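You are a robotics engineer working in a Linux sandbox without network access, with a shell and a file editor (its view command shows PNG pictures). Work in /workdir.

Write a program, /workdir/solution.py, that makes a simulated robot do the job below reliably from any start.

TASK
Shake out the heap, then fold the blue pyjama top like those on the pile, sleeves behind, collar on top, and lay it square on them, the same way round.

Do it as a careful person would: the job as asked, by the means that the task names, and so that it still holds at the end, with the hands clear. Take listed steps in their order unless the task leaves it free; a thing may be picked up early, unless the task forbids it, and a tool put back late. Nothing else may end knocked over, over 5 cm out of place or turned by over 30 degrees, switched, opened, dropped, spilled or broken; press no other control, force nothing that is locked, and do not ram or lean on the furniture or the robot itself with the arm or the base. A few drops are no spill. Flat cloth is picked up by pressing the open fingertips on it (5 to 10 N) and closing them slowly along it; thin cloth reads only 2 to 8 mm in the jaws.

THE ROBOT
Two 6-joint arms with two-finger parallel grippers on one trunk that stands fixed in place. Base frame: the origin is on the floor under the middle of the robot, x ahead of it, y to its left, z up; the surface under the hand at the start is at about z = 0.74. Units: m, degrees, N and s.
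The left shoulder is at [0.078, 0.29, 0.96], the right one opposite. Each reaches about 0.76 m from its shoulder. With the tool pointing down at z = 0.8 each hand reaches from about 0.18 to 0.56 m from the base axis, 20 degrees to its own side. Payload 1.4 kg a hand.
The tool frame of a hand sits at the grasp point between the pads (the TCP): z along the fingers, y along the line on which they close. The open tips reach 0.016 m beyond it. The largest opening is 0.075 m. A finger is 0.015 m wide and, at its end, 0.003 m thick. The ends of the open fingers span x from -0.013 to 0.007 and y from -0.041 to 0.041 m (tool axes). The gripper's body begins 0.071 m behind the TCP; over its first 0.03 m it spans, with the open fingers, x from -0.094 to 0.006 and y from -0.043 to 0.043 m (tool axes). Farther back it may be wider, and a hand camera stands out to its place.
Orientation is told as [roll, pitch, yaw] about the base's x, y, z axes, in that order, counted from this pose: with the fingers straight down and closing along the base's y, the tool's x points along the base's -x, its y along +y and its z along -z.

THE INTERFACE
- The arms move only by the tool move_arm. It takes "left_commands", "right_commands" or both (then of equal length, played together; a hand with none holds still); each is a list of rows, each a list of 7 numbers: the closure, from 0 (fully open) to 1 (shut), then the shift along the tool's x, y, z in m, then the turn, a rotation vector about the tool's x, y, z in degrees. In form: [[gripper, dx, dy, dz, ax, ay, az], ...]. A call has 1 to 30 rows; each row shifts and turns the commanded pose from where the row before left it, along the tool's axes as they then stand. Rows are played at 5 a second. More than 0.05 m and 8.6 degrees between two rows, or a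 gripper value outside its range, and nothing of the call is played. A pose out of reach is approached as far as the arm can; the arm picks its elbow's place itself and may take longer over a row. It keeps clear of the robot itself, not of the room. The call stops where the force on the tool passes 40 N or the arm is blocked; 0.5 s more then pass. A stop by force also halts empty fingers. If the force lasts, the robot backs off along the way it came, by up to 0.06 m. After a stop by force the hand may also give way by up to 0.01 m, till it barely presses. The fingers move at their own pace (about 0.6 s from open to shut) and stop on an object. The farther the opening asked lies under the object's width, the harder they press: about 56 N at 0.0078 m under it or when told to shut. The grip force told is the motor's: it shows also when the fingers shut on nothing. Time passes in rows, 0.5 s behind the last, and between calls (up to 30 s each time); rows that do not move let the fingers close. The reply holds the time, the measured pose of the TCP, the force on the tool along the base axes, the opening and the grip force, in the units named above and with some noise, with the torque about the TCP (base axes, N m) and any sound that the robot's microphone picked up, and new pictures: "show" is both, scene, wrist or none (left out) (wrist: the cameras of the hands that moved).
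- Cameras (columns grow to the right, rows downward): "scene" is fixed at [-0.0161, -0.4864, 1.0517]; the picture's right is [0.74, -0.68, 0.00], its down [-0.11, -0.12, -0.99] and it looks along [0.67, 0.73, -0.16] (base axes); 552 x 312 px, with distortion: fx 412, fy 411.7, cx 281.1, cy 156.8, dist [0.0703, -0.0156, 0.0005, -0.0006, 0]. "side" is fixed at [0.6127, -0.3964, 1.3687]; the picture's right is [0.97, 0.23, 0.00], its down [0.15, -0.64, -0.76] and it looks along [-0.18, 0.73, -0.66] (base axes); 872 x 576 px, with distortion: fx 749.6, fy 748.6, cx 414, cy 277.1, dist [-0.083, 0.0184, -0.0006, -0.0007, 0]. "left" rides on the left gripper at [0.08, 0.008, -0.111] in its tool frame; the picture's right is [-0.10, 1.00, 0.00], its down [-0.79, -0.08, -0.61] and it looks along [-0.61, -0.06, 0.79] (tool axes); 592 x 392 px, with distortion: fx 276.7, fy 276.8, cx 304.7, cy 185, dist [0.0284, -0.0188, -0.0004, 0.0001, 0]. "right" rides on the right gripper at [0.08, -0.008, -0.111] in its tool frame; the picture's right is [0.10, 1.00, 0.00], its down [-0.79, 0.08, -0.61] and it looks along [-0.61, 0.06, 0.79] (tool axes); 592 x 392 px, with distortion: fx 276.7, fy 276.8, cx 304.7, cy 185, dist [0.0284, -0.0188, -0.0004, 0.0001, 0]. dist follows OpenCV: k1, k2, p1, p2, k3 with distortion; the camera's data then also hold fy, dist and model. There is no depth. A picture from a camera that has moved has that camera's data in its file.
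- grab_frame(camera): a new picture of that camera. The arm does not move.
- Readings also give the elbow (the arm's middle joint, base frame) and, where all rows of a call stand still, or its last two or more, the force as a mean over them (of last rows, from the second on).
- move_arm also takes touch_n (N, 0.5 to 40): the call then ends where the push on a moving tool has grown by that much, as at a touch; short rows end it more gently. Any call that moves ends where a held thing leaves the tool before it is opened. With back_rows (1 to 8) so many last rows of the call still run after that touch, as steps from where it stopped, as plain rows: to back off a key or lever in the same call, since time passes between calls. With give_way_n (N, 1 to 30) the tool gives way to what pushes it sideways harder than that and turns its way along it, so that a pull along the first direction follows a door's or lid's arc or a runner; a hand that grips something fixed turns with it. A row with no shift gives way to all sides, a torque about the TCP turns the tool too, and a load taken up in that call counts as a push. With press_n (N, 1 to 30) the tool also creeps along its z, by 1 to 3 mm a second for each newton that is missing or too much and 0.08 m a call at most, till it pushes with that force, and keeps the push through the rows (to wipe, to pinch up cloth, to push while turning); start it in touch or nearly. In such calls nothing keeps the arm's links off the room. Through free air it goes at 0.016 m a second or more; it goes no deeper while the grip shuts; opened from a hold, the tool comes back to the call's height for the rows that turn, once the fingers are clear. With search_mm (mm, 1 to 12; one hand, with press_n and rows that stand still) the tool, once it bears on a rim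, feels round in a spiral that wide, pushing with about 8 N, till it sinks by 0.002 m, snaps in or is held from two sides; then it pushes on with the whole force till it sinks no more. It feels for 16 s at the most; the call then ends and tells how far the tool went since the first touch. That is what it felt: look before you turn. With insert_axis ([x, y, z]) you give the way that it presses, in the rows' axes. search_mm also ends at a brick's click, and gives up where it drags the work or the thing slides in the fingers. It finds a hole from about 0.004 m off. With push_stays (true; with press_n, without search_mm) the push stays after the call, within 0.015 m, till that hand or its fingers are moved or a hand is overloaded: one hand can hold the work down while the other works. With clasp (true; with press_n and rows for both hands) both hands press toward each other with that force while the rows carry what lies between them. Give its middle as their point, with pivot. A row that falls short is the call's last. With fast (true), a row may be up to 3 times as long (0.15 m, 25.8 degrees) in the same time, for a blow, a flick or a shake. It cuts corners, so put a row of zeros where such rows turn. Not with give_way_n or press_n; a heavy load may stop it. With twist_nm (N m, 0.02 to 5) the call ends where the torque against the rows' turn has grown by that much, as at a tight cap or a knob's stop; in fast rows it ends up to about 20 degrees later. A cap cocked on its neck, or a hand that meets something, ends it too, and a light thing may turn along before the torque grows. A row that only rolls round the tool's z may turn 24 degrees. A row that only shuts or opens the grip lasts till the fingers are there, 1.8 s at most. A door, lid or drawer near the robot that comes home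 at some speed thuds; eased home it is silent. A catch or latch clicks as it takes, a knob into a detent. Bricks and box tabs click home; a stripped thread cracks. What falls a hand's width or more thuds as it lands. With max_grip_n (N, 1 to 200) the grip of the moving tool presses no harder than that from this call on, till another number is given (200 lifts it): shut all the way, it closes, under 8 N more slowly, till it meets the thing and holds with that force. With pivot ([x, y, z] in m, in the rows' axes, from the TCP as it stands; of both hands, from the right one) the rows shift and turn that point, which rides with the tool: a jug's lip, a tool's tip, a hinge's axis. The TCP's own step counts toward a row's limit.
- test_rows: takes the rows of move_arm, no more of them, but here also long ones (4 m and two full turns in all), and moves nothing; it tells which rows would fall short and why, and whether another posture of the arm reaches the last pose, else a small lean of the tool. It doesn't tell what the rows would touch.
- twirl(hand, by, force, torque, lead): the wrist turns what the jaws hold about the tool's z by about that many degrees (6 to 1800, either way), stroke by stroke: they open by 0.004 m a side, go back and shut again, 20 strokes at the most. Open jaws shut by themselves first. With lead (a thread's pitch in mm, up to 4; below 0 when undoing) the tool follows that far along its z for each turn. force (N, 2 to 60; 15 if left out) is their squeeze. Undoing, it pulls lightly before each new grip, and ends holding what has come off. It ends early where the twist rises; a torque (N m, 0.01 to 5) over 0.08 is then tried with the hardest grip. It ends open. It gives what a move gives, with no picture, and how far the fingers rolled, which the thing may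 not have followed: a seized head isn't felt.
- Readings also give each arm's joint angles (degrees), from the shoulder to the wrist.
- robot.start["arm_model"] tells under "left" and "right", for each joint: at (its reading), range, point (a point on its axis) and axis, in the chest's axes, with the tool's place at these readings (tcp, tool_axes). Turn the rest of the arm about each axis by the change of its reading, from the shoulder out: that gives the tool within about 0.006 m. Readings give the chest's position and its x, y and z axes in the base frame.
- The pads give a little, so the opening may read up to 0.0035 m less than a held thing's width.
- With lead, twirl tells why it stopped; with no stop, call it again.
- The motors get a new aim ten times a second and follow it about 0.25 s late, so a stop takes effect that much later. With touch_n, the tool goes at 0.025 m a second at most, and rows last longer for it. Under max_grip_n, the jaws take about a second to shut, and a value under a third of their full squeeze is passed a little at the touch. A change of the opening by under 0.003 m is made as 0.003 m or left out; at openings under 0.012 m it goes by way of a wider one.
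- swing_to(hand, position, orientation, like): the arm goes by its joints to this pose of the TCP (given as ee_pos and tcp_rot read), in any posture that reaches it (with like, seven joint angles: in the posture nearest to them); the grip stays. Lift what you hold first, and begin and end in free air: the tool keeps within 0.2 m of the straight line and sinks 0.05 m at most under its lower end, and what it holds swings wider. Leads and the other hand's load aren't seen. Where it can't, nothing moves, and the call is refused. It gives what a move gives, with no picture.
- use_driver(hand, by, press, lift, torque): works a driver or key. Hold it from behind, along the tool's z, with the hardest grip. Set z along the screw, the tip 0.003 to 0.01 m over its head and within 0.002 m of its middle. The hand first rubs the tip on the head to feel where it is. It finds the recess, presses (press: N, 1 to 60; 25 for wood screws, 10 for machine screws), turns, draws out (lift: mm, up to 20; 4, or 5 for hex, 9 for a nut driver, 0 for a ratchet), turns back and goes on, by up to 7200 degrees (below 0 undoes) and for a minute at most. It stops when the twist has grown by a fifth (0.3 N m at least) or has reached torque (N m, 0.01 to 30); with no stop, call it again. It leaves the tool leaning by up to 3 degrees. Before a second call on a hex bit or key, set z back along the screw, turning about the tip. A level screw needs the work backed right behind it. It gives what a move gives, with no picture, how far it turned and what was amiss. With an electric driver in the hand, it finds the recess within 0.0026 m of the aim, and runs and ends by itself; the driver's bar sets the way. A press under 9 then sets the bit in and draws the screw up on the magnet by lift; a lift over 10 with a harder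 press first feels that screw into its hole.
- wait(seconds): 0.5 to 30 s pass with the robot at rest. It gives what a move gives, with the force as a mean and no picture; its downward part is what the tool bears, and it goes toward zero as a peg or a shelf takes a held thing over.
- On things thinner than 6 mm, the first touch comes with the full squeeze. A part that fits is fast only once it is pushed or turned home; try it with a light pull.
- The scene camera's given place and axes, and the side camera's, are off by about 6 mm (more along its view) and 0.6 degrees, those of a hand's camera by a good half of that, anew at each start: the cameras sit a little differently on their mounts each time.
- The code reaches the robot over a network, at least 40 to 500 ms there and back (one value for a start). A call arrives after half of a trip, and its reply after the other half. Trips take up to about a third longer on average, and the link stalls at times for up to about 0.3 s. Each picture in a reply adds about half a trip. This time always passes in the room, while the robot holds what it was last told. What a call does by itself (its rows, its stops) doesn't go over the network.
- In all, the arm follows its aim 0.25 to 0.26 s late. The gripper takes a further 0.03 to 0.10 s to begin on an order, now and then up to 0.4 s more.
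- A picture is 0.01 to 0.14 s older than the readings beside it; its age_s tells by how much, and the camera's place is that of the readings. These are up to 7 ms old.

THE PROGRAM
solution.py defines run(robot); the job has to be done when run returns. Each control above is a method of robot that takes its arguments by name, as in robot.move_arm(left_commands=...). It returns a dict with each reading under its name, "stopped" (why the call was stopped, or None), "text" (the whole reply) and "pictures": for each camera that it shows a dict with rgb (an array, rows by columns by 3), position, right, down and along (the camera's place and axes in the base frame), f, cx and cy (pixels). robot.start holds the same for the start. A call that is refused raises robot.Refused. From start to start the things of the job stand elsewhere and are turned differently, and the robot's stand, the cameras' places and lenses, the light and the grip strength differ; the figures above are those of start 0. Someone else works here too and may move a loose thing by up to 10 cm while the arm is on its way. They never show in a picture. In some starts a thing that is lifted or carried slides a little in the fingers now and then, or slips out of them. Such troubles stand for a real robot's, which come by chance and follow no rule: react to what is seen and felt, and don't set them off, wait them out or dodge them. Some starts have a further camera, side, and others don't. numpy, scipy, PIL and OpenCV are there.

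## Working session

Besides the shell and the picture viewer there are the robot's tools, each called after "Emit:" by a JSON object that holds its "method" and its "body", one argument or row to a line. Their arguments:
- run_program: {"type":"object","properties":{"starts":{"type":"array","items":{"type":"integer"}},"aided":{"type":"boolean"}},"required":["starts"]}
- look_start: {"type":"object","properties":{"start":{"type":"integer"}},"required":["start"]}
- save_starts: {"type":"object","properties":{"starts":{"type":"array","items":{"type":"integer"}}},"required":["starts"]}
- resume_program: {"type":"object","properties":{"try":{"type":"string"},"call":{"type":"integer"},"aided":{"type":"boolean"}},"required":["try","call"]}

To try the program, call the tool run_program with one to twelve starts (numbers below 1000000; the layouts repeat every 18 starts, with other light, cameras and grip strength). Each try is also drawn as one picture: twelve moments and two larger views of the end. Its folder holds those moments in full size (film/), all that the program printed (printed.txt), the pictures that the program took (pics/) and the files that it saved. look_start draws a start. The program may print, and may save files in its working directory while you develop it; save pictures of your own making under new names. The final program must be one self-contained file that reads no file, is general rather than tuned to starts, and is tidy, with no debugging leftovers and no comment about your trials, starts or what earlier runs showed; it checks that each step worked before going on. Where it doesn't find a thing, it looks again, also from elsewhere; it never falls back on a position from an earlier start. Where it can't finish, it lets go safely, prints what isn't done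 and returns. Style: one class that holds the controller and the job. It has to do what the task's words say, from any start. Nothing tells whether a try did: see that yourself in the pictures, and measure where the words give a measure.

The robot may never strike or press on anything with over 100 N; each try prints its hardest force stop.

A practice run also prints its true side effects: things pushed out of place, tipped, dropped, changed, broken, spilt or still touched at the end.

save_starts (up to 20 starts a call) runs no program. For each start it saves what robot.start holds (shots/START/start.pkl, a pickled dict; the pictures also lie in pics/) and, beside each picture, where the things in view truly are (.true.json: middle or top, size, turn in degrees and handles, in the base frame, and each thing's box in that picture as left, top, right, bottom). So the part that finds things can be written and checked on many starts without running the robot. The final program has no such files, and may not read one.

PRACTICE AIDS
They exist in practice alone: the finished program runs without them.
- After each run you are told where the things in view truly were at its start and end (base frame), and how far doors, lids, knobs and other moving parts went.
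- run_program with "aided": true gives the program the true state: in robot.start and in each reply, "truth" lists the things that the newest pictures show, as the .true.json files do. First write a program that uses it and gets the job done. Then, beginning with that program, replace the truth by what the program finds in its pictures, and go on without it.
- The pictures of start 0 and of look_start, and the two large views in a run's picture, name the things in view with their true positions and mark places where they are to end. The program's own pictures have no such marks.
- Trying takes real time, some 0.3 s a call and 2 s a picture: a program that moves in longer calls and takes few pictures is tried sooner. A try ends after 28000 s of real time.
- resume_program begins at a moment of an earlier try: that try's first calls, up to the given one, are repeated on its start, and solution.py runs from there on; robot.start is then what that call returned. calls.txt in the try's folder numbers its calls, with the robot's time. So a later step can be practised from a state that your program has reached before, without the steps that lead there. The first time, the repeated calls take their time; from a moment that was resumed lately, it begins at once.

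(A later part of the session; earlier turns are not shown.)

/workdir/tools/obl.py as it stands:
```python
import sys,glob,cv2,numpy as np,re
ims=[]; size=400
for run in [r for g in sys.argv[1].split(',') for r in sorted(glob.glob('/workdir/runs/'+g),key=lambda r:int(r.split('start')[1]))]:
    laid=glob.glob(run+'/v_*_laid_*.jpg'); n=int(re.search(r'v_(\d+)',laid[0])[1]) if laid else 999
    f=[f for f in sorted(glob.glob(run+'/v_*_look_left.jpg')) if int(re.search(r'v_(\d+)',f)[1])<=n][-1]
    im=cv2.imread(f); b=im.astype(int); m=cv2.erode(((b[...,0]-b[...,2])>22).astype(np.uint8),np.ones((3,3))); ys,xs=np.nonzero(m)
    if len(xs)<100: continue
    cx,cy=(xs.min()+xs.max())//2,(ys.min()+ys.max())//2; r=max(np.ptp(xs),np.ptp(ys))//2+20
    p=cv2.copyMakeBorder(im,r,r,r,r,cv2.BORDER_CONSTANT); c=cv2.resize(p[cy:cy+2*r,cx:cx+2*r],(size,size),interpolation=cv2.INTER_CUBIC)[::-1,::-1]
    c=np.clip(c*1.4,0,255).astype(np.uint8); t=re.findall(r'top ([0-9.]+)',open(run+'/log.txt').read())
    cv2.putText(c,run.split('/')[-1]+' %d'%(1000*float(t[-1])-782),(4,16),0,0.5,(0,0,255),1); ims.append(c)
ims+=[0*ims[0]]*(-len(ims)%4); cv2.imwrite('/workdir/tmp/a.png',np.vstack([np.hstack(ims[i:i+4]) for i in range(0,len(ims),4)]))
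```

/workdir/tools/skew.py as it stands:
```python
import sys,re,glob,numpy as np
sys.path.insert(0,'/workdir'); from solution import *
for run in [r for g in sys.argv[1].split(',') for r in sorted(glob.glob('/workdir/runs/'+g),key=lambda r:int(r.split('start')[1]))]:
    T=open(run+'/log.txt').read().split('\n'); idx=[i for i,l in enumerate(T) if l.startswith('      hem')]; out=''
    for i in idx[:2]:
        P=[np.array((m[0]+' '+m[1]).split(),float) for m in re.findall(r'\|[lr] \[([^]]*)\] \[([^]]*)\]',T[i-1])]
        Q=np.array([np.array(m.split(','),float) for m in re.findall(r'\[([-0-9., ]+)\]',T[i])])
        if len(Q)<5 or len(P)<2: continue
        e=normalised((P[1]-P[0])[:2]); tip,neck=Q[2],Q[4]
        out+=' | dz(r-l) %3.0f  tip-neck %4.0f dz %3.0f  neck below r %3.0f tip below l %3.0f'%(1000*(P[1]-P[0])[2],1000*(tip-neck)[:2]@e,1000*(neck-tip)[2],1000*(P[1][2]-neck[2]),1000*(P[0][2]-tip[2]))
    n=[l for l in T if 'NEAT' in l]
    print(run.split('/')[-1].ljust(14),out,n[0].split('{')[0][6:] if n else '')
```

```bash
cd /workdir && python3 tools/skew.py '027_*' | cut -c1-14,150-230; python3 tools/corn.py '027_*'; grep -c STOP runs/027_*/log.txt | tr '\n' ' '; python3 tools/top.py '027_*'
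```

```text
027_start72    l 315  True [0.006 0.008 0.014 0.007] -0.8 
027_start74    l 318  True [-0.001  0.005  0.008  0.004] 0.7 
027_start75    l 310  True [ 0.002  0.002  0.012 -0.002] -0.6 
027_start76    l 318  True [-0.    -0.001  0.013  0.004] 1.4 
027_start77    l 315  True [0.007 0.001 0.016 0.005] -1.6 
027_start79    l 306  True [-0.001 -0.006  0.004  0.001] 0.1 
027_start81    l 315  True [-0.003 -0.004  0.     0.003] 2.1 
027_start83    l 313  True [ 0.002 -0.002  0.013  0.008] 2.4 
027_start85    l 309  True [0.003 0.004 0.004 0.008] -1.7 
027_start87    l 313  True [-0.001 -0.002  0.011  0.001] 0.9 
027_start88    l 302  True [ 0.011 -0.004  0.02   0.008] -0.7 
027_start89    l 320  True [ 0.002 -0.002  0.012  0.007] 4.7 
027_start72    FL   99   83 FR  108  -82 NL -100   82 NR -103  -75 | neck  108  -2 | hem  100  25   90   9 | slv  27  75  18 -37 | top 34
027_start74    FL   94   85 FR  103  -83 NL -103   88 NR -107  -73 | neck  104   2 | hem   95  25   88  12 | slv  25  73  16 -18 | top 41
027_start75    FL   98   78 FR  104  -88 NL  -99   76 NR -105  -79 | neck  107  -9 | hem   99  18   93   3 | slv  22  77  21 -35 | top 33
027_start76    FL   86   90 FR  107  -80 NL -104   75 NR -108  -93 | neck  103 -10 | hem   91  34   84  16 | slv  -7  71  23  -7 | top 34
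027_start77    FL  102   83 FR  106  -88 NL  -91   85 NR -100  -75 | neck  114 -11 | hem   97  20   97  -2 | slv   9  69  46 -27 | top 39
027_start79    FL   90   82 FR  104  -92 NL  -99   74 NR -100  -90 | neck  105  -2 | hem   98  26   86  -9 | slv  30  51  32 -44 | top 35
027_start81    FL   84   92 FR  102  -89 NL  -94   77 NR -105  -96 | neck  106  -9 | hem   95  22   73   7 | slv  -4  63  41 -24 | top 37
027_start83    FL   97   95 FR  116  -88 NL -104   78 NR  -96  -77 | neck  102   3 | hem  103  40  109 -21 | slv  31  55  16 -37 | top 45
027_start85    FL   88   96 FR  107  -82 NL -100   84 NR -111  -74 | neck  106  -3 | hem   99  24   78  -9 | slv  11  67  41 -27 | top 39
027_start87    FL   88   85 FR  104  -79 NL -114   76 NR -108  -90 | neck  104   1 | hem   90  21   90   1 | slv  10  66  28 -25 | top 32
027_start88    FL  102   91 FR  111  -97 NL  -96   84 NR -100  -85 | neck  116   0 | hem  103  20   93 -28 | slv  41  46  16 -39 | top 30
027_start89    FL   87   91 FR  115  -78 NL -105   69 NR  -95  -90 | neck  105   0 | hem   77  25   87  -1 | slv   5  65  28 -33 | top 41
mean           FL   93   88 FR  107  -86 NL -101   79 NR -103  -83 | neck  107  -3 | hem   96  25   89  -2 | slv  17  65  27 -29 | top 37
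std            FL    6    5 FR    4    5 NL    6    5 NR    5    8 | neck    4   5 | hem    7   6    9  13 | slv  14   9  10  10 | top  4
runs/027_start72/log.txt:0 runs/027_start74/log.txt:0 runs/027_start75/log.txt:0 runs/027_start76/log.txt:0 runs/027_start77/log.txt:0 runs/027_start79/log.txt:0 runs/027_start81/log.txt:0 runs/027_start83/log.txt:0 runs/027_start85/log.txt:0 runs/027_start87/log.txt:0 runs/027_start88/log.txt:3 runs/027_start89/log.txt:0 
```

View /workdir/tmp/a.png

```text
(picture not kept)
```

```bash
cd /workdir && mkdir -p old7 && cp src/*.py old7/ && grep -B3 -A2 STOP runs/027_start88/log.txt | cut -c1-420; grep -h STRAIN runs/027_*/log.txt | cut -c1-120
```

```text
#26 108s pinch n3 |l [0.492 0.146 0.764] [-77.  35.  -0.] e[3. 2. 2.] F1 w60.0 |r [ 0.512 -0.007  0.768] [-85.  -0.  -0.] e[-3.  1.  6.] F2 w60.0
#27 109s pinch n1 |l [0.487 0.152 0.752] [-78.  35.  -0.] e[-1.  1.  0.] F2 w60.0 |r [ 0.512 -0.009  0.751] [-86.   0.  -0.] e[-2. -1. -1.] F3 w60.0
#28 111s pinch n6 |l [0.49  0.144 0.746] [-79.  36.   0.] e[0. 0. 3.] F8 w60.0 T-0.07 |r [ 0.512 -0.009  0.749] [-86.   0.  -0.] e[0. 0. 3.] F9 w60.0 T-0.10
#29 114s pinch n5 |l [0.493 0.138 0.746] [-79.  37.   1.] e[0. 0. 0.] F4 w11.0 T0.05 |r [ 0.517 -0.005  0.747] [-86.  -1.   1.] e[0. 0. 0.] F4 w10.6 T-0.06 STOP stopped in row 4 (right hand): the held thing left the tool; the commanded pose is now the measured one []
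#30 121s pinch n1 |l [0.494 0.137 0.747] [-79.  37.   1.] e[ 1. -1.  1.] F2 w4.9 |r [ 0.518 -0.004  0.748] [-86.  -1.   1.] e[1. 0. 1.] F2 w6.1
#31 122s pinch n2 |l [0.491 0.142 0.777] [-79.  36.   0.] e[ 1. -2. -3.] F-3 w4.9 |r [ 0.514 -0.007  0.775] [-86.  -0.  -0.] e[ 1.  3. -5.] F-1 w6.1
--
      hem [[0.482, -0.069, 1.033], [0.474, -0.093, 0.858]] slv [[0.432, -0.044, 0.766], [0.471, 0.031, 0.97]] neck [0.46, -0.093, 1.025]
#33 131s carry n15 |l [ 0.286 -0.056  1.073] [-32.  22. -40.] e[ 4.  0. -5.] F2 w4.6 |r [ 0.434 -0.083  1.085] [-12.   6.  30.] e[-1.  0. -1.] F-4 w6.1
      hem [[0.478, -0.08, 1.037], [0.492, -0.091, 0.862]] slv [[0.43, -0.106, 0.771], [0.402, -0.039, 0.965]] neck [0.485, -0.106, 1.031]
#34 137s carry n21 |l [ 0.253 -0.368  0.913] [-13.  23. -53.] e[0. 0. 0.] F1 w4.6 |r [ 0.407 -0.395  0.909] [-11.  -0.  13.] e[0. 0. 0.] F-1 w6.1 STOP None [('left hand out of reach, approached as far as the arm can', 'row 20 (row 20: the arm would meet the other arm; short by 0.005 m and 0.0 degrees)')]
      hem [[0.443, -0.376, 0.859], [0.447, -0.239, 0.787]] slv [[0.395, -0.176, 0.744], [0.372, -0.325, 0.802]] neck [0.458, -0.384, 0.858]
#35 138s carry n2 |l [ 0.253 -0.367  0.912] [-12.  23. -52.] e[0. 0. 0.] F0 w4.6 |r [ 0.403 -0.405  0.904] [-11.   0.  13.] e[0. 0. 0.] F0 w6.1 STOP None [('left hand out of reach, approached as far as the arm can', 'row 1 (row 1: the arm would meet the other arm; short by 0.011 m and 5.0 degrees)')]
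      hem [[0.44, -0.383, 0.854], [0.447, -0.242, 0.787]] slv [[0.396, -0.177, 0.744], [0.37, -0.327, 0.8]] neck [0.455, -0.391, 0.853]
#36 140s carry n3 |l [ 0.25  -0.385  0.896] [-14.  22. -60.] e[-2.  5. -6.] F2 w4.6 |r [ 0.402 -0.419  0.901] [-11.   6.  14.] e[-3. -2. -1.] F-0 w6.1
```

```bash
cd /workdir && python3 tools/obl.py '027_*'; sed -n 55,82p src/a_head.py
```

```text
INSET = 0.02                      # how far a pinch stays from a crease that is there already
PLEAT = 0.02                      # how far a pinched fold reaches up between the fingers
NEAT = 0.025                      # how far the folded top's edges may lie from the pile's

# Where each hand pinches (u, v) and how it is tilted: on the crease, and on the left fold.
ON_CREASE = {'left': (CREASE, 0.14, 14), 'right': (CREASE, -0.14, 0)}
ON_LEFT_FOLD = {'left': (CREASE, 0.093, 35), 'right': (0.392, 0.087, 0)}
SHAKE = np.array([0.032, 0, -0.065, 0, 0, 0])
HALVED_AT, HALVED_HEADING = np.array([0.405, 0.02]), -78  # where both hands reach the left fold upright

# The way of the left fold over the pile, as (ahead, left, up) from the middle of its top.
HANGING = (-0.013, 0.24, 0.3)
DRAGGING = [(0, 0.12, 0.16), (0.003, -0.095, 0.12)]
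TURNING = (0.003, -0.1, 0.188)
COMING_BACK = (0.01, 0.023, 0.05)
SETTING_DOWN = [(0.01, 0.043, 0.032), (0.01, 0.069, 0.024)]
FAN = (-15, 0)                    # change of the hands' tilts that spreads the cloth between them
SLANT = -2                        # of the line between the hands against the pile

# Changes of the hands' poses that keep the near edge from curling while the top hangs free.
UNCURL = {'left': np.array([0, 0, -0.004, -20, 0, 0]), 'right': np.array([0, 0, 0.004, 0, 6, 0])}
FIRM = (0.45, 0.26, 0.09)         # how firmly yaw, tilt and lean are kept meanwhile


# ---------------------------------------------------------------- geometry

def unit(degrees):
    return np.array([np.cos(np.radians(degrees)), np.sin(np.radians(degrees))])
```

View /workdir/tmp/a.png

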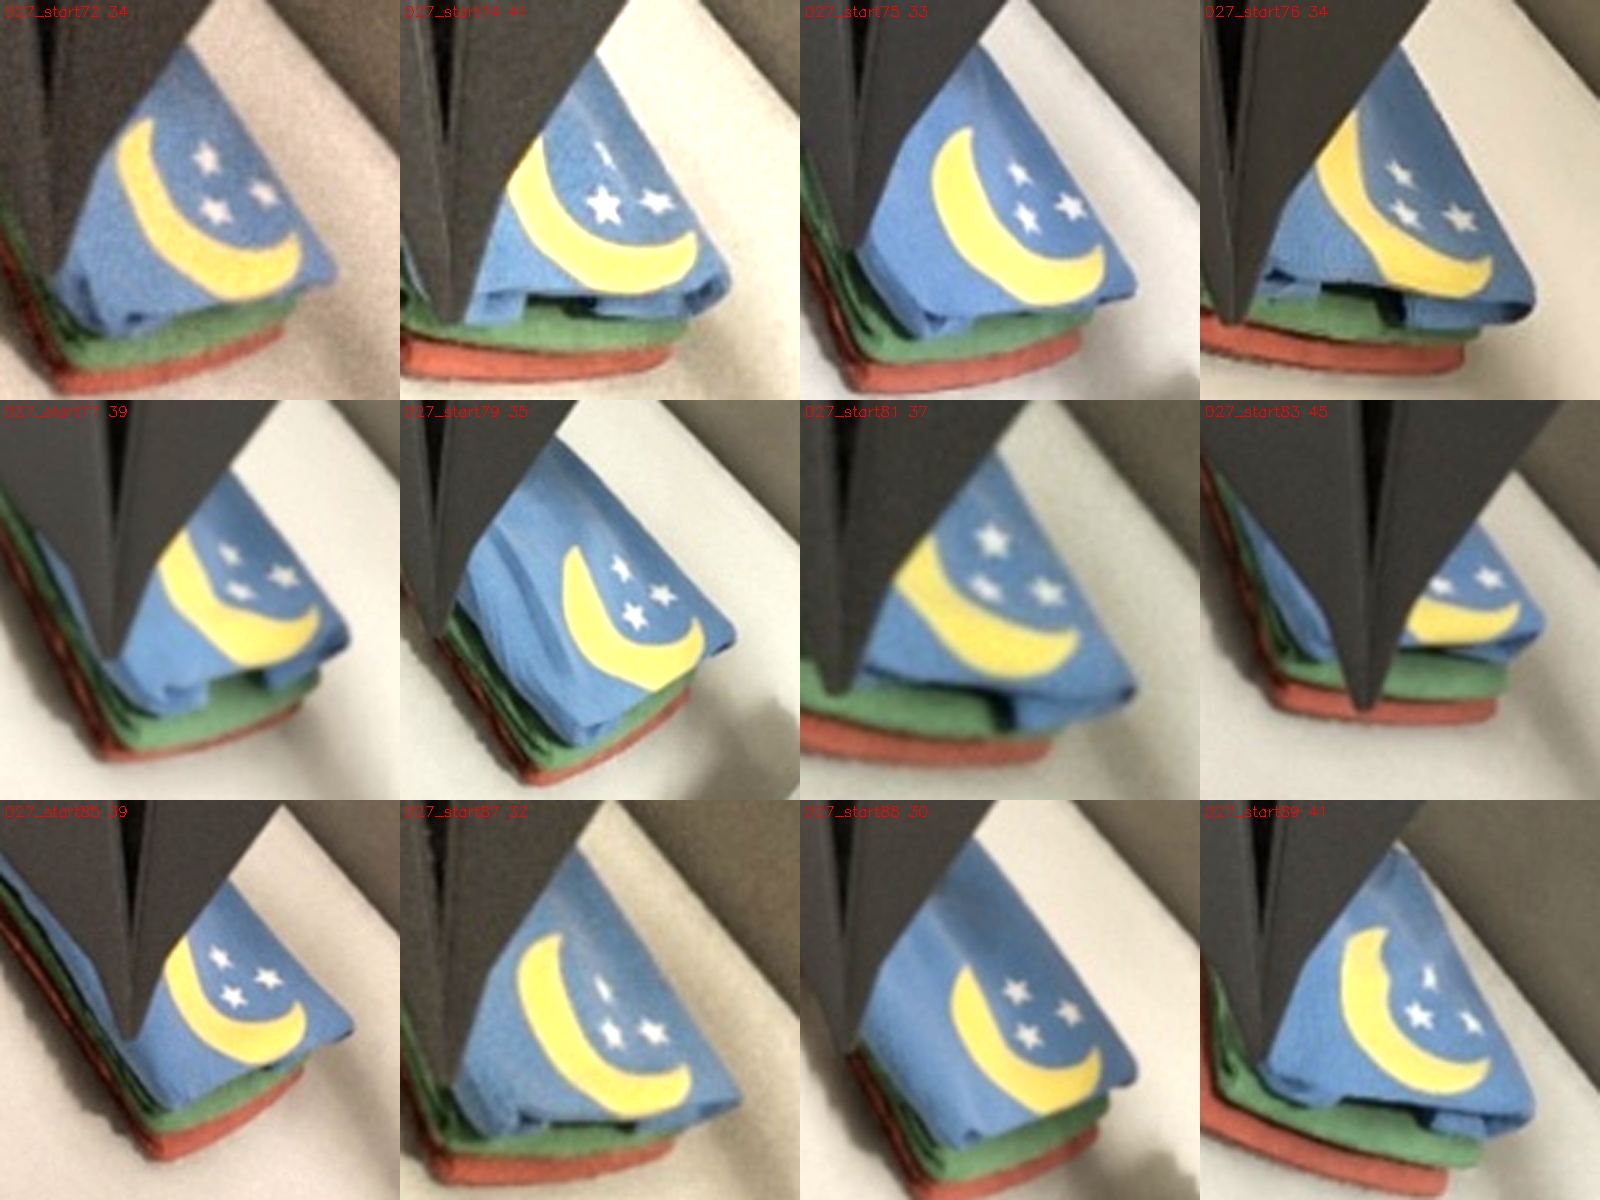

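```bash
cd /workdir && cat src/a_head.py
```

```text
"""Fold the blue pyjama top and lay it on the pile of folded tops.

The top stays face up and is lifted twice, each time pinched at the two ends of a fold line.
First it is lifted by its crease, shaken out, and laid down with the hem half underneath. Then it is
lifted by its left fold and laid on the pile to and fro, so that both sleeves end underneath. That takes
both hands: a pile beyond the left arm's reach is slid nearer for it, and slid back afterwards.

A pose is [x, y, z, yaw, tilt, lean] of the fingertips. Tilt turns the tool about the line on which
the fingers close, so both tips stay level; lean turns it sideways.
"""
import cv2
import numpy as np
from scipy.optimize import least_squares
from scipy.spatial import cKDTree
from scipy.spatial.transform import Rotation

HANDS = ('left', 'right')
SIDES = {'left': 1, 'right': -1}
TABLE = 0.74
TIP = 0.015                       # from the TCP to the fingertips
DOWN = np.diag([-1.0, 1.0, -1.0])  # tool axes with the fingers straight down
UP = np.array([0, 0, 1.0, 0, 0, 0])

# The arm: base of each shoulder, link lengths, and the stand that carries both.
SHOULDER = {'left': np.array([0.06, 0.3, 0.96]), 'right': np.array([0.06, -0.3, 0.96])}
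UPPER_ARM, FOREARM, WRIST, ELBOW_BEND = 0.264, 0.2522, 0.074, np.radians(13.76)
JOINT_LIMITS = np.array([118, 175, 88, 88, 118])
STAND_MIDDLE, STAND_HALF = np.array([0.04, 0, 0.83]), np.array([0.12, 0.41, 0.03])

# How far the six joints may lie from their readings, and a camera from its mount (turn, shift).
ERROR_SPREAD = np.r_[np.radians([1.0, 1.2, 1.5, 2.5, 2.2, 2.5, 0.35, 0.35, 0.35]), [0.003] * 3]

# Balls that cover an arm: the link that each rides on, its place in that link's axes, and its radius.
# The links start at the shoulder, the elbow, the knuckle (where the last two joints cross) and the fingertips.
BALLS = np.array(
    [[0, 0, 0, z, 0.04] for z in (0.09, 0.15, 0.21)]
    + [[1, 0.01, 0, 0, 0.07], [1, 0.05, 0, 0.06, 0.045], [1, 0.04, 0, 0.12, 0.035], [1, 0.02, 0, 0.18, 0.035],
       [1, 0, 0, FOREARM, 0.04], [2, 0.07, 0, 0, 0.038], [2, 0.03, 0, -0.04, 0.03],
       [3, -0.044, 0, -0.18, 0.035], [3, -0.044, 0, -0.135, 0.035], [3, -0.005, 0, -0.05, 0.02],
       [3, 0.08, 0, -0.126, 0.008], [3, 0.04, 0, -0.138, 0]]
    + [[3, x, y, -0.098, 0.015] for x in (-0.084, -0.004) for y in (-0.033, 0.033)])
LINKS, RADII = BALLS[:, 0].astype(int), BALLS[:, 4]

# The cut of the tops: u runs from the hem to the collar, v from the middle to the left.
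HALF_CUT = np.array([(0, 0.166), (0.263, 0.166), (0.247, 0.207), (0.340, 0.263), (0.399, 0.163),
                     (0.438, 0.066), (0.450, 0.055), (0.439, 0.037), (0.434, 0)])
CUT = np.vstack([HALF_CUT, HALF_CUT[-2::-1] * [1, -1]])
LENGTH, HALF_SPAN = HALF_CUT.max(axis=0)
HALF_WIDTH = 0.089                # of a folded top
CREASE = 0.22                     # where it is folded across, so that the hem stays hidden
PILE_TOP = TABLE + 0.042
PILE_HALF = np.array([0.115, 0.095])
REACH = 0.70                      # from the left shoulder, with room to choose the hand's angles
PINCH_OPENING = 0.06
INSET = 0.02                      # how far a pinch stays from a crease that is there already
PLEAT = 0.02                      # how far a pinched fold reaches up between the fingers
NEAT = 0.025                      # how far the folded top's edges may lie from the pile's

# Where each hand pinches (u, v) and how it is tilted: on the crease, and on the left fold.
ON_CREASE = {'left': (CREASE, 0.14, 14), 'right': (CREASE, -0.14, 0)}
ON_LEFT_FOLD = {'left': (CREASE, 0.093, 35), 'right': (0.392, 0.087, 0)}
SHAKE = np.array([0.032, 0, -0.065, 0, 0, 0])
HALVED_AT, HALVED_HEADING = np.array([0.405, 0.02]), -78  # where both hands reach the left fold upright

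# The way of the left fold over the pile, as (ahead, left, up) from the middle of its top.
HANGING = (-0.013, 0.24, 0.3)
DRAGGING = [(0, 0.12, 0.16), (0.003, -0.095, 0.12)]
TURNING = (0.003, -0.1, 0.188)
COMING_BACK = (0.01, 0.023, 0.05)
SETTING_DOWN = [(0.01, 0.043, 0.032), (0.01, 0.069, 0.024)]
FAN = (-15, 0)                    # change of the hands' tilts that spreads the cloth between them
SLANT = -2                        # of the line between the hands against the pile

# Changes of the hands' poses that keep the near edge from curling while the top hangs free.
UNCURL = {'left': np.array([0, 0, -0.004, -20, 0, 0]), 'right': np.array([0, 0, 0.004, 0, 6, 0])}
FIRM = (0.45, 0.26, 0.09)         # how firmly yaw, tilt and lean are kept meanwhile


# ---------------------------------------------------------------- geometry

def unit(degrees):
    return np.array([np.cos(np.radians(degrees)), np.sin(np.radians(degrees))])


def heading_of(vector):
    return np.degrees(np.arctan2(vector[1], vector[0]))


def wrapped(degrees):
    return (degrees + 180) % 360 - 180


def dot(a, b):
    return (a * b).sum(-1)


def normalised(vectors):
    return vectors / (np.linalg.norm(vectors, axis=-1, keepdims=True) + 1e-12)


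def axes_of(poses):
    """Tool axes (as columns) of one pose or of many."""
    euler = np.asarray(poses, float)[..., [3, 5, 4]] * [1, 1, -1]
    turns = Rotation.from_euler('ZXY', euler.reshape(-1, 3), degrees=True).as_matrix()
    return (turns @ DOWN).reshape(euler.shape[:-1] + (3, 3))


def pose_of(point, axes):
    yaw, lean, tilt = Rotation.from_matrix(axes @ DOWN).as_euler('ZXY', degrees=True)
    return np.r_[point, yaw, -tilt, lean]


def linkage(hand, tip, axes):
    """The arm behind each tool pose: the axes of its six joints, a point on each, and the joints' angles."""
    x, z, base = axes[..., 0], axes[..., 2], SHOULDER[hand]
    knuckle = tip - (0.1663 + TIP) * z - 0.044 * x
    out = normalised((knuckle - base) * [1, 1, 0])
    up = np.broadcast_to(UP[:3], out.shape)
    side = np.cross(up, out)
    link = normalised(z - dot(z, side)[..., None] * side)
    wrist, shoulder = knuckle - WRIST * link, base + 0.02 * out
    ahead, above = dot(wrist - shoulder, out), (wrist - shoulder)[..., 2]
    span = np.hypot(ahead, above)
    bend = np.arccos(np.clip((span ** 2 - UPPER_ARM ** 2 - FOREARM ** 2) / (2 * UPPER_ARM * FOREARM), -1, 1))
    rise = np.arctan2(ahead, above) - np.arctan2(FOREARM * np.sin(bend), UPPER_ARM + FOREARM * np.cos(bend))
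    pitch = np.arctan2(dot(link, out), link[..., 2]) - rise - bend - ELBOW_BEND
    swing = np.arcsin(np.clip(dot(z, side), -1, 1))
    across = np.cross(side, link)
    roll = np.arctan2(dot(np.cross(across, x), z), dot(across, x))
    elbow = shoulder + UPPER_ARM * (out * np.sin(rise)[..., None] + up * np.cos(rise)[..., None])
    return (np.stack([up, side, side, side, -across, z], -2),
            np.stack([base + 0 * out, shoulder, elbow, wrist, knuckle, knuckle], -2),
            np.stack([np.arctan2(out[..., 1], out[..., 0]), rise, bend + ELBOW_BEND, pitch, swing, roll], -1))


def twists(hand, tip, axes):
    """How the fingertips turn and shift with each joint."""
    hinges, pivots, _ = linkage(hand, tip, axes)
    return np.concatenate([hinges, np.cross(hinges, tip[..., None, :] - pivots)], -1)


def displaced(tip, axes, twist):
    return tip + twist[..., 3:], Rotation.from_rotvec(twist[..., :3]).as_matrix() @ axes


def posture(hand, poses, errors):
    """For each pose: the room left to the joints' limits (degrees), and the middles of the arm's balls."""
    tip, axes = poses[..., :3], axes_of(poses)
    hinges, pivots, angles = linkage(hand, tip, axes)
    side, (shoulder, elbow, wrist, knuckle) = hinges[..., 1, :], np.moveaxis(pivots, -2, 0)[1:5]
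    stretch = UPPER_ARM + FOREARM - np.linalg.norm(wrist - shoulder, axis=-1, keepdims=True)
    slack = np.concatenate([350 * stretch, JOINT_LIMITS - abs(wrapped(np.degrees(angles - errors)))[..., 1:]], -1)
    frames = [np.stack([np.cross(along, side), side, along], -1)
              for along in (normalised(elbow - shoulder), normalised(wrist - elbow), normalised(knuckle - wrist))]
    frames, origins = np.stack(frames + [axes], -3), np.stack([shoulder, elbow, knuckle, tip], -2)
    return slack, origins[..., LINKS, :] + np.einsum('...kij,kj->...ki', frames[..., LINKS, :, :], BALLS[:, 1:4])


def box_distance(points, half):
    beyond = abs(points) - half
    return np.linalg.norm(np.maximum(beyond, 0), axis=-1) + np.minimum(beyond.max(-1), 0)


def ball_gaps(one, other):
    distances = np.linalg.norm(one[..., :, None, :] - other[..., None, :, :], axis=-1)
    return (distances - RADII[:, None] - RADII).min(-1)


# ---------------------------------------------------------------- the outline of a top

def outline(**values):
    """A top on a plane: the middle of its hem, its heading, and the lines at which it is folded under."""
    return {'x': 0.0, 'y': 0.0, 'z': TABLE + 0.003, 'heading': 0.0, 'scale': 1.0,
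            'crease': -1.0, 'crease_slant': 0.0, 'hem': -1.0, 'hem_slant': 0.0,
            'left': 1.0, 'left_slant': 0.0, 'right': 1.0, 'right_slant': 0.0, **values}


def folded(**values):
    return outline(**{'z': PILE_TOP - 0.005, 'crease': 0.233, 'left': HALF_WIDTH, 'right': HALF_WIDTH, **values})


def halved(**values):
    """A top folded across, whose sleeves may lie drawn in a little."""
    return outline(**{'z': TABLE + 0.005, 'crease': CREASE, 'hem': 2 * CREASE - 0.01,
                      'left': 0.24, 'left_slant': -0.135, 'right': 0.24, 'right_slant': -0.135, **values})


def point_on(top, u, v):
    ahead, left = unit(top['heading']), unit(top['heading'] + 90)
    return np.array([top['x'], top['y']]) + top['scale'] * (np.multiply.outer(u, ahead) + np.multiply.outer(v, left))


def middle_of(top):
    return point_on(top, (LENGTH + max(top['crease'], 0)) / 2, 0)


def from_middle(top, ahead, left):
    return (middle_of(top) + np.multiply.outer(ahead, unit(top['heading']))
            + np.multiply.outer(left, unit(top['heading'] + 90)))


def placed(top, middle, heading):
    turned = {**top, 'heading': heading}
    x, y = middle - middle_of(turned) + [top['x'], top['y']]
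    return {**turned, 'x': x, 'y': y}


def apart(one, other):
    return np.linalg.norm(middle_of(one) - middle_of(other))


def cloth_coordinates(top, points):
    offset = (points[..., :2] - [top['x'], top['y']]) / top['scale']
    return offset @ unit(top['heading']), offset @ unit(top['heading'] + 90)


def fold_line(top, side, u):
    """How far from the middle the fold on that side lies."""
    return top[side] + top[side + '_slant'] * (u / LENGTH - 0.5)


def outside_by(top, points):
    """Distance of points from the outline, negative inside."""
    u, v = cloth_coordinates(top, points)
    edges = np.roll(CUT, -1, axis=0) - CUT
    du, dv = u[..., None] - CUT[:, 0], v[..., None] - CUT[:, 1]
    along = np.clip((du * edges[:, 0] + dv * edges[:, 1]) / dot(edges, edges), 0, 1)
    distance = np.hypot(du - along * edges[:, 0], dv - along * edges[:, 1]).min(-1)
    crossings = ((dv < 0) != (dv < edges[:, 1])) & (du < edges[:, 0] * dv / (edges[:, 1] + 1e-12))
    distance = np.where(crossings.sum(-1) % 2, -distance, distance)
    hem_half = np.maximum(u - top['hem'] - top['hem_slant'] * v, abs(v) - CUT[0, 1])
    return np.max([np.minimum(distance, hem_half), top['crease'] + top['crease_slant'] * v - u,
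                   v - fold_line(top, 'left', u), -v - fold_line(top, 'right', u)], 0)


def rim_of(top):
    """Points all round the outline."""
    steps = np.linspace(0, 1, 12, endpoint=False)[:, None, None]
    u, v = (CUT + steps * (np.roll(CUT, -1, axis=0) - CUT)).reshape(-1, 2).T
    u = np.maximum(u, top['crease'] + top['crease_slant'] * v)
    return point_on(top, u, np.clip(v, -fold_line(top, 'right', u), fold_line(top, 'left', u)))


# ---------------------------------------------------------------- pictures

def find_colour(rgb, colour):
    """The pixels of that colour, the pixels where something may hide it, and the points of its visible edge."""
    red, green, blue = np.moveaxis(cv2.GaussianBlur(rgb.astype(np.float32), (0, 0), 0.8), 2, 0)
    total = red + green + blue + 12
    blueness, greenness = (blue - red) / total, (green - (red + blue) / 2) / total
    plain = (blueness > -0.14) & (blueness < 0.06) & (abs(greenness) < 0.05)
    light = np.percentile(total[plain], 85) if plain.any() else 0
    tint, least = (blueness, 0.08) if colour == 'blue' else (np.where(blueness > -0.12, greenness, 0), 0.06)
    kernel = np.ones((5, 5), np.uint8)
    core = cv2.erode((tint > least).astype(np.uint8), kernel)
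    dark = cv2.morphologyEx((plain & (total < 0.5 * light)).astype(np.uint8), cv2.MORPH_OPEN, kernel)
    printed = ((blueness < -0.14) & (greenness > 0.03)).astype(np.uint8)
    hidden = cv2.dilate(dark | cv2.erode(printed, kernel[:3, :3]), kernel, iterations=2) > 0
    hidden[:3], hidden[-3:], hidden[:, :3], hidden[:, -3:] = True, True, True, True
    mask = np.zeros_like(core)
    if core.sum() < 100:
        return mask > 0, hidden, np.zeros((0, 2))
    ground = plain & (total > 0.6 * light)
    level = 0.45 * np.median(tint[core > 0]) + 0.55 * (np.median(tint[ground]) if ground.any() else 0)
    found = (tint > level).astype(np.uint8) & cv2.dilate(core, kernel, iterations=3)
    contours = cv2.findContours(found, cv2.RETR_EXTERNAL, cv2.CHAIN_APPROX_NONE)[0]
    contours = [c for c in contours if len(c) > 40]
    cv2.drawContours(mask, contours, -1, 1, cv2.FILLED)
    edge = np.vstack([c[:, 0] for c in contours] + [np.zeros((0, 2), int)])
    return mask > 0, hidden, edge[~hidden[edge[:, 1], edge[:, 0]]].astype(float)


def lens_of(picture):
    matrix = [[picture['f'], 0, picture['cx']], [0, picture.get('fy', picture['f']), picture['cy']], [0, 0, 1]]
    return np.array(matrix, float), np.array(picture.get('dist', np.zeros(5)), float)
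```

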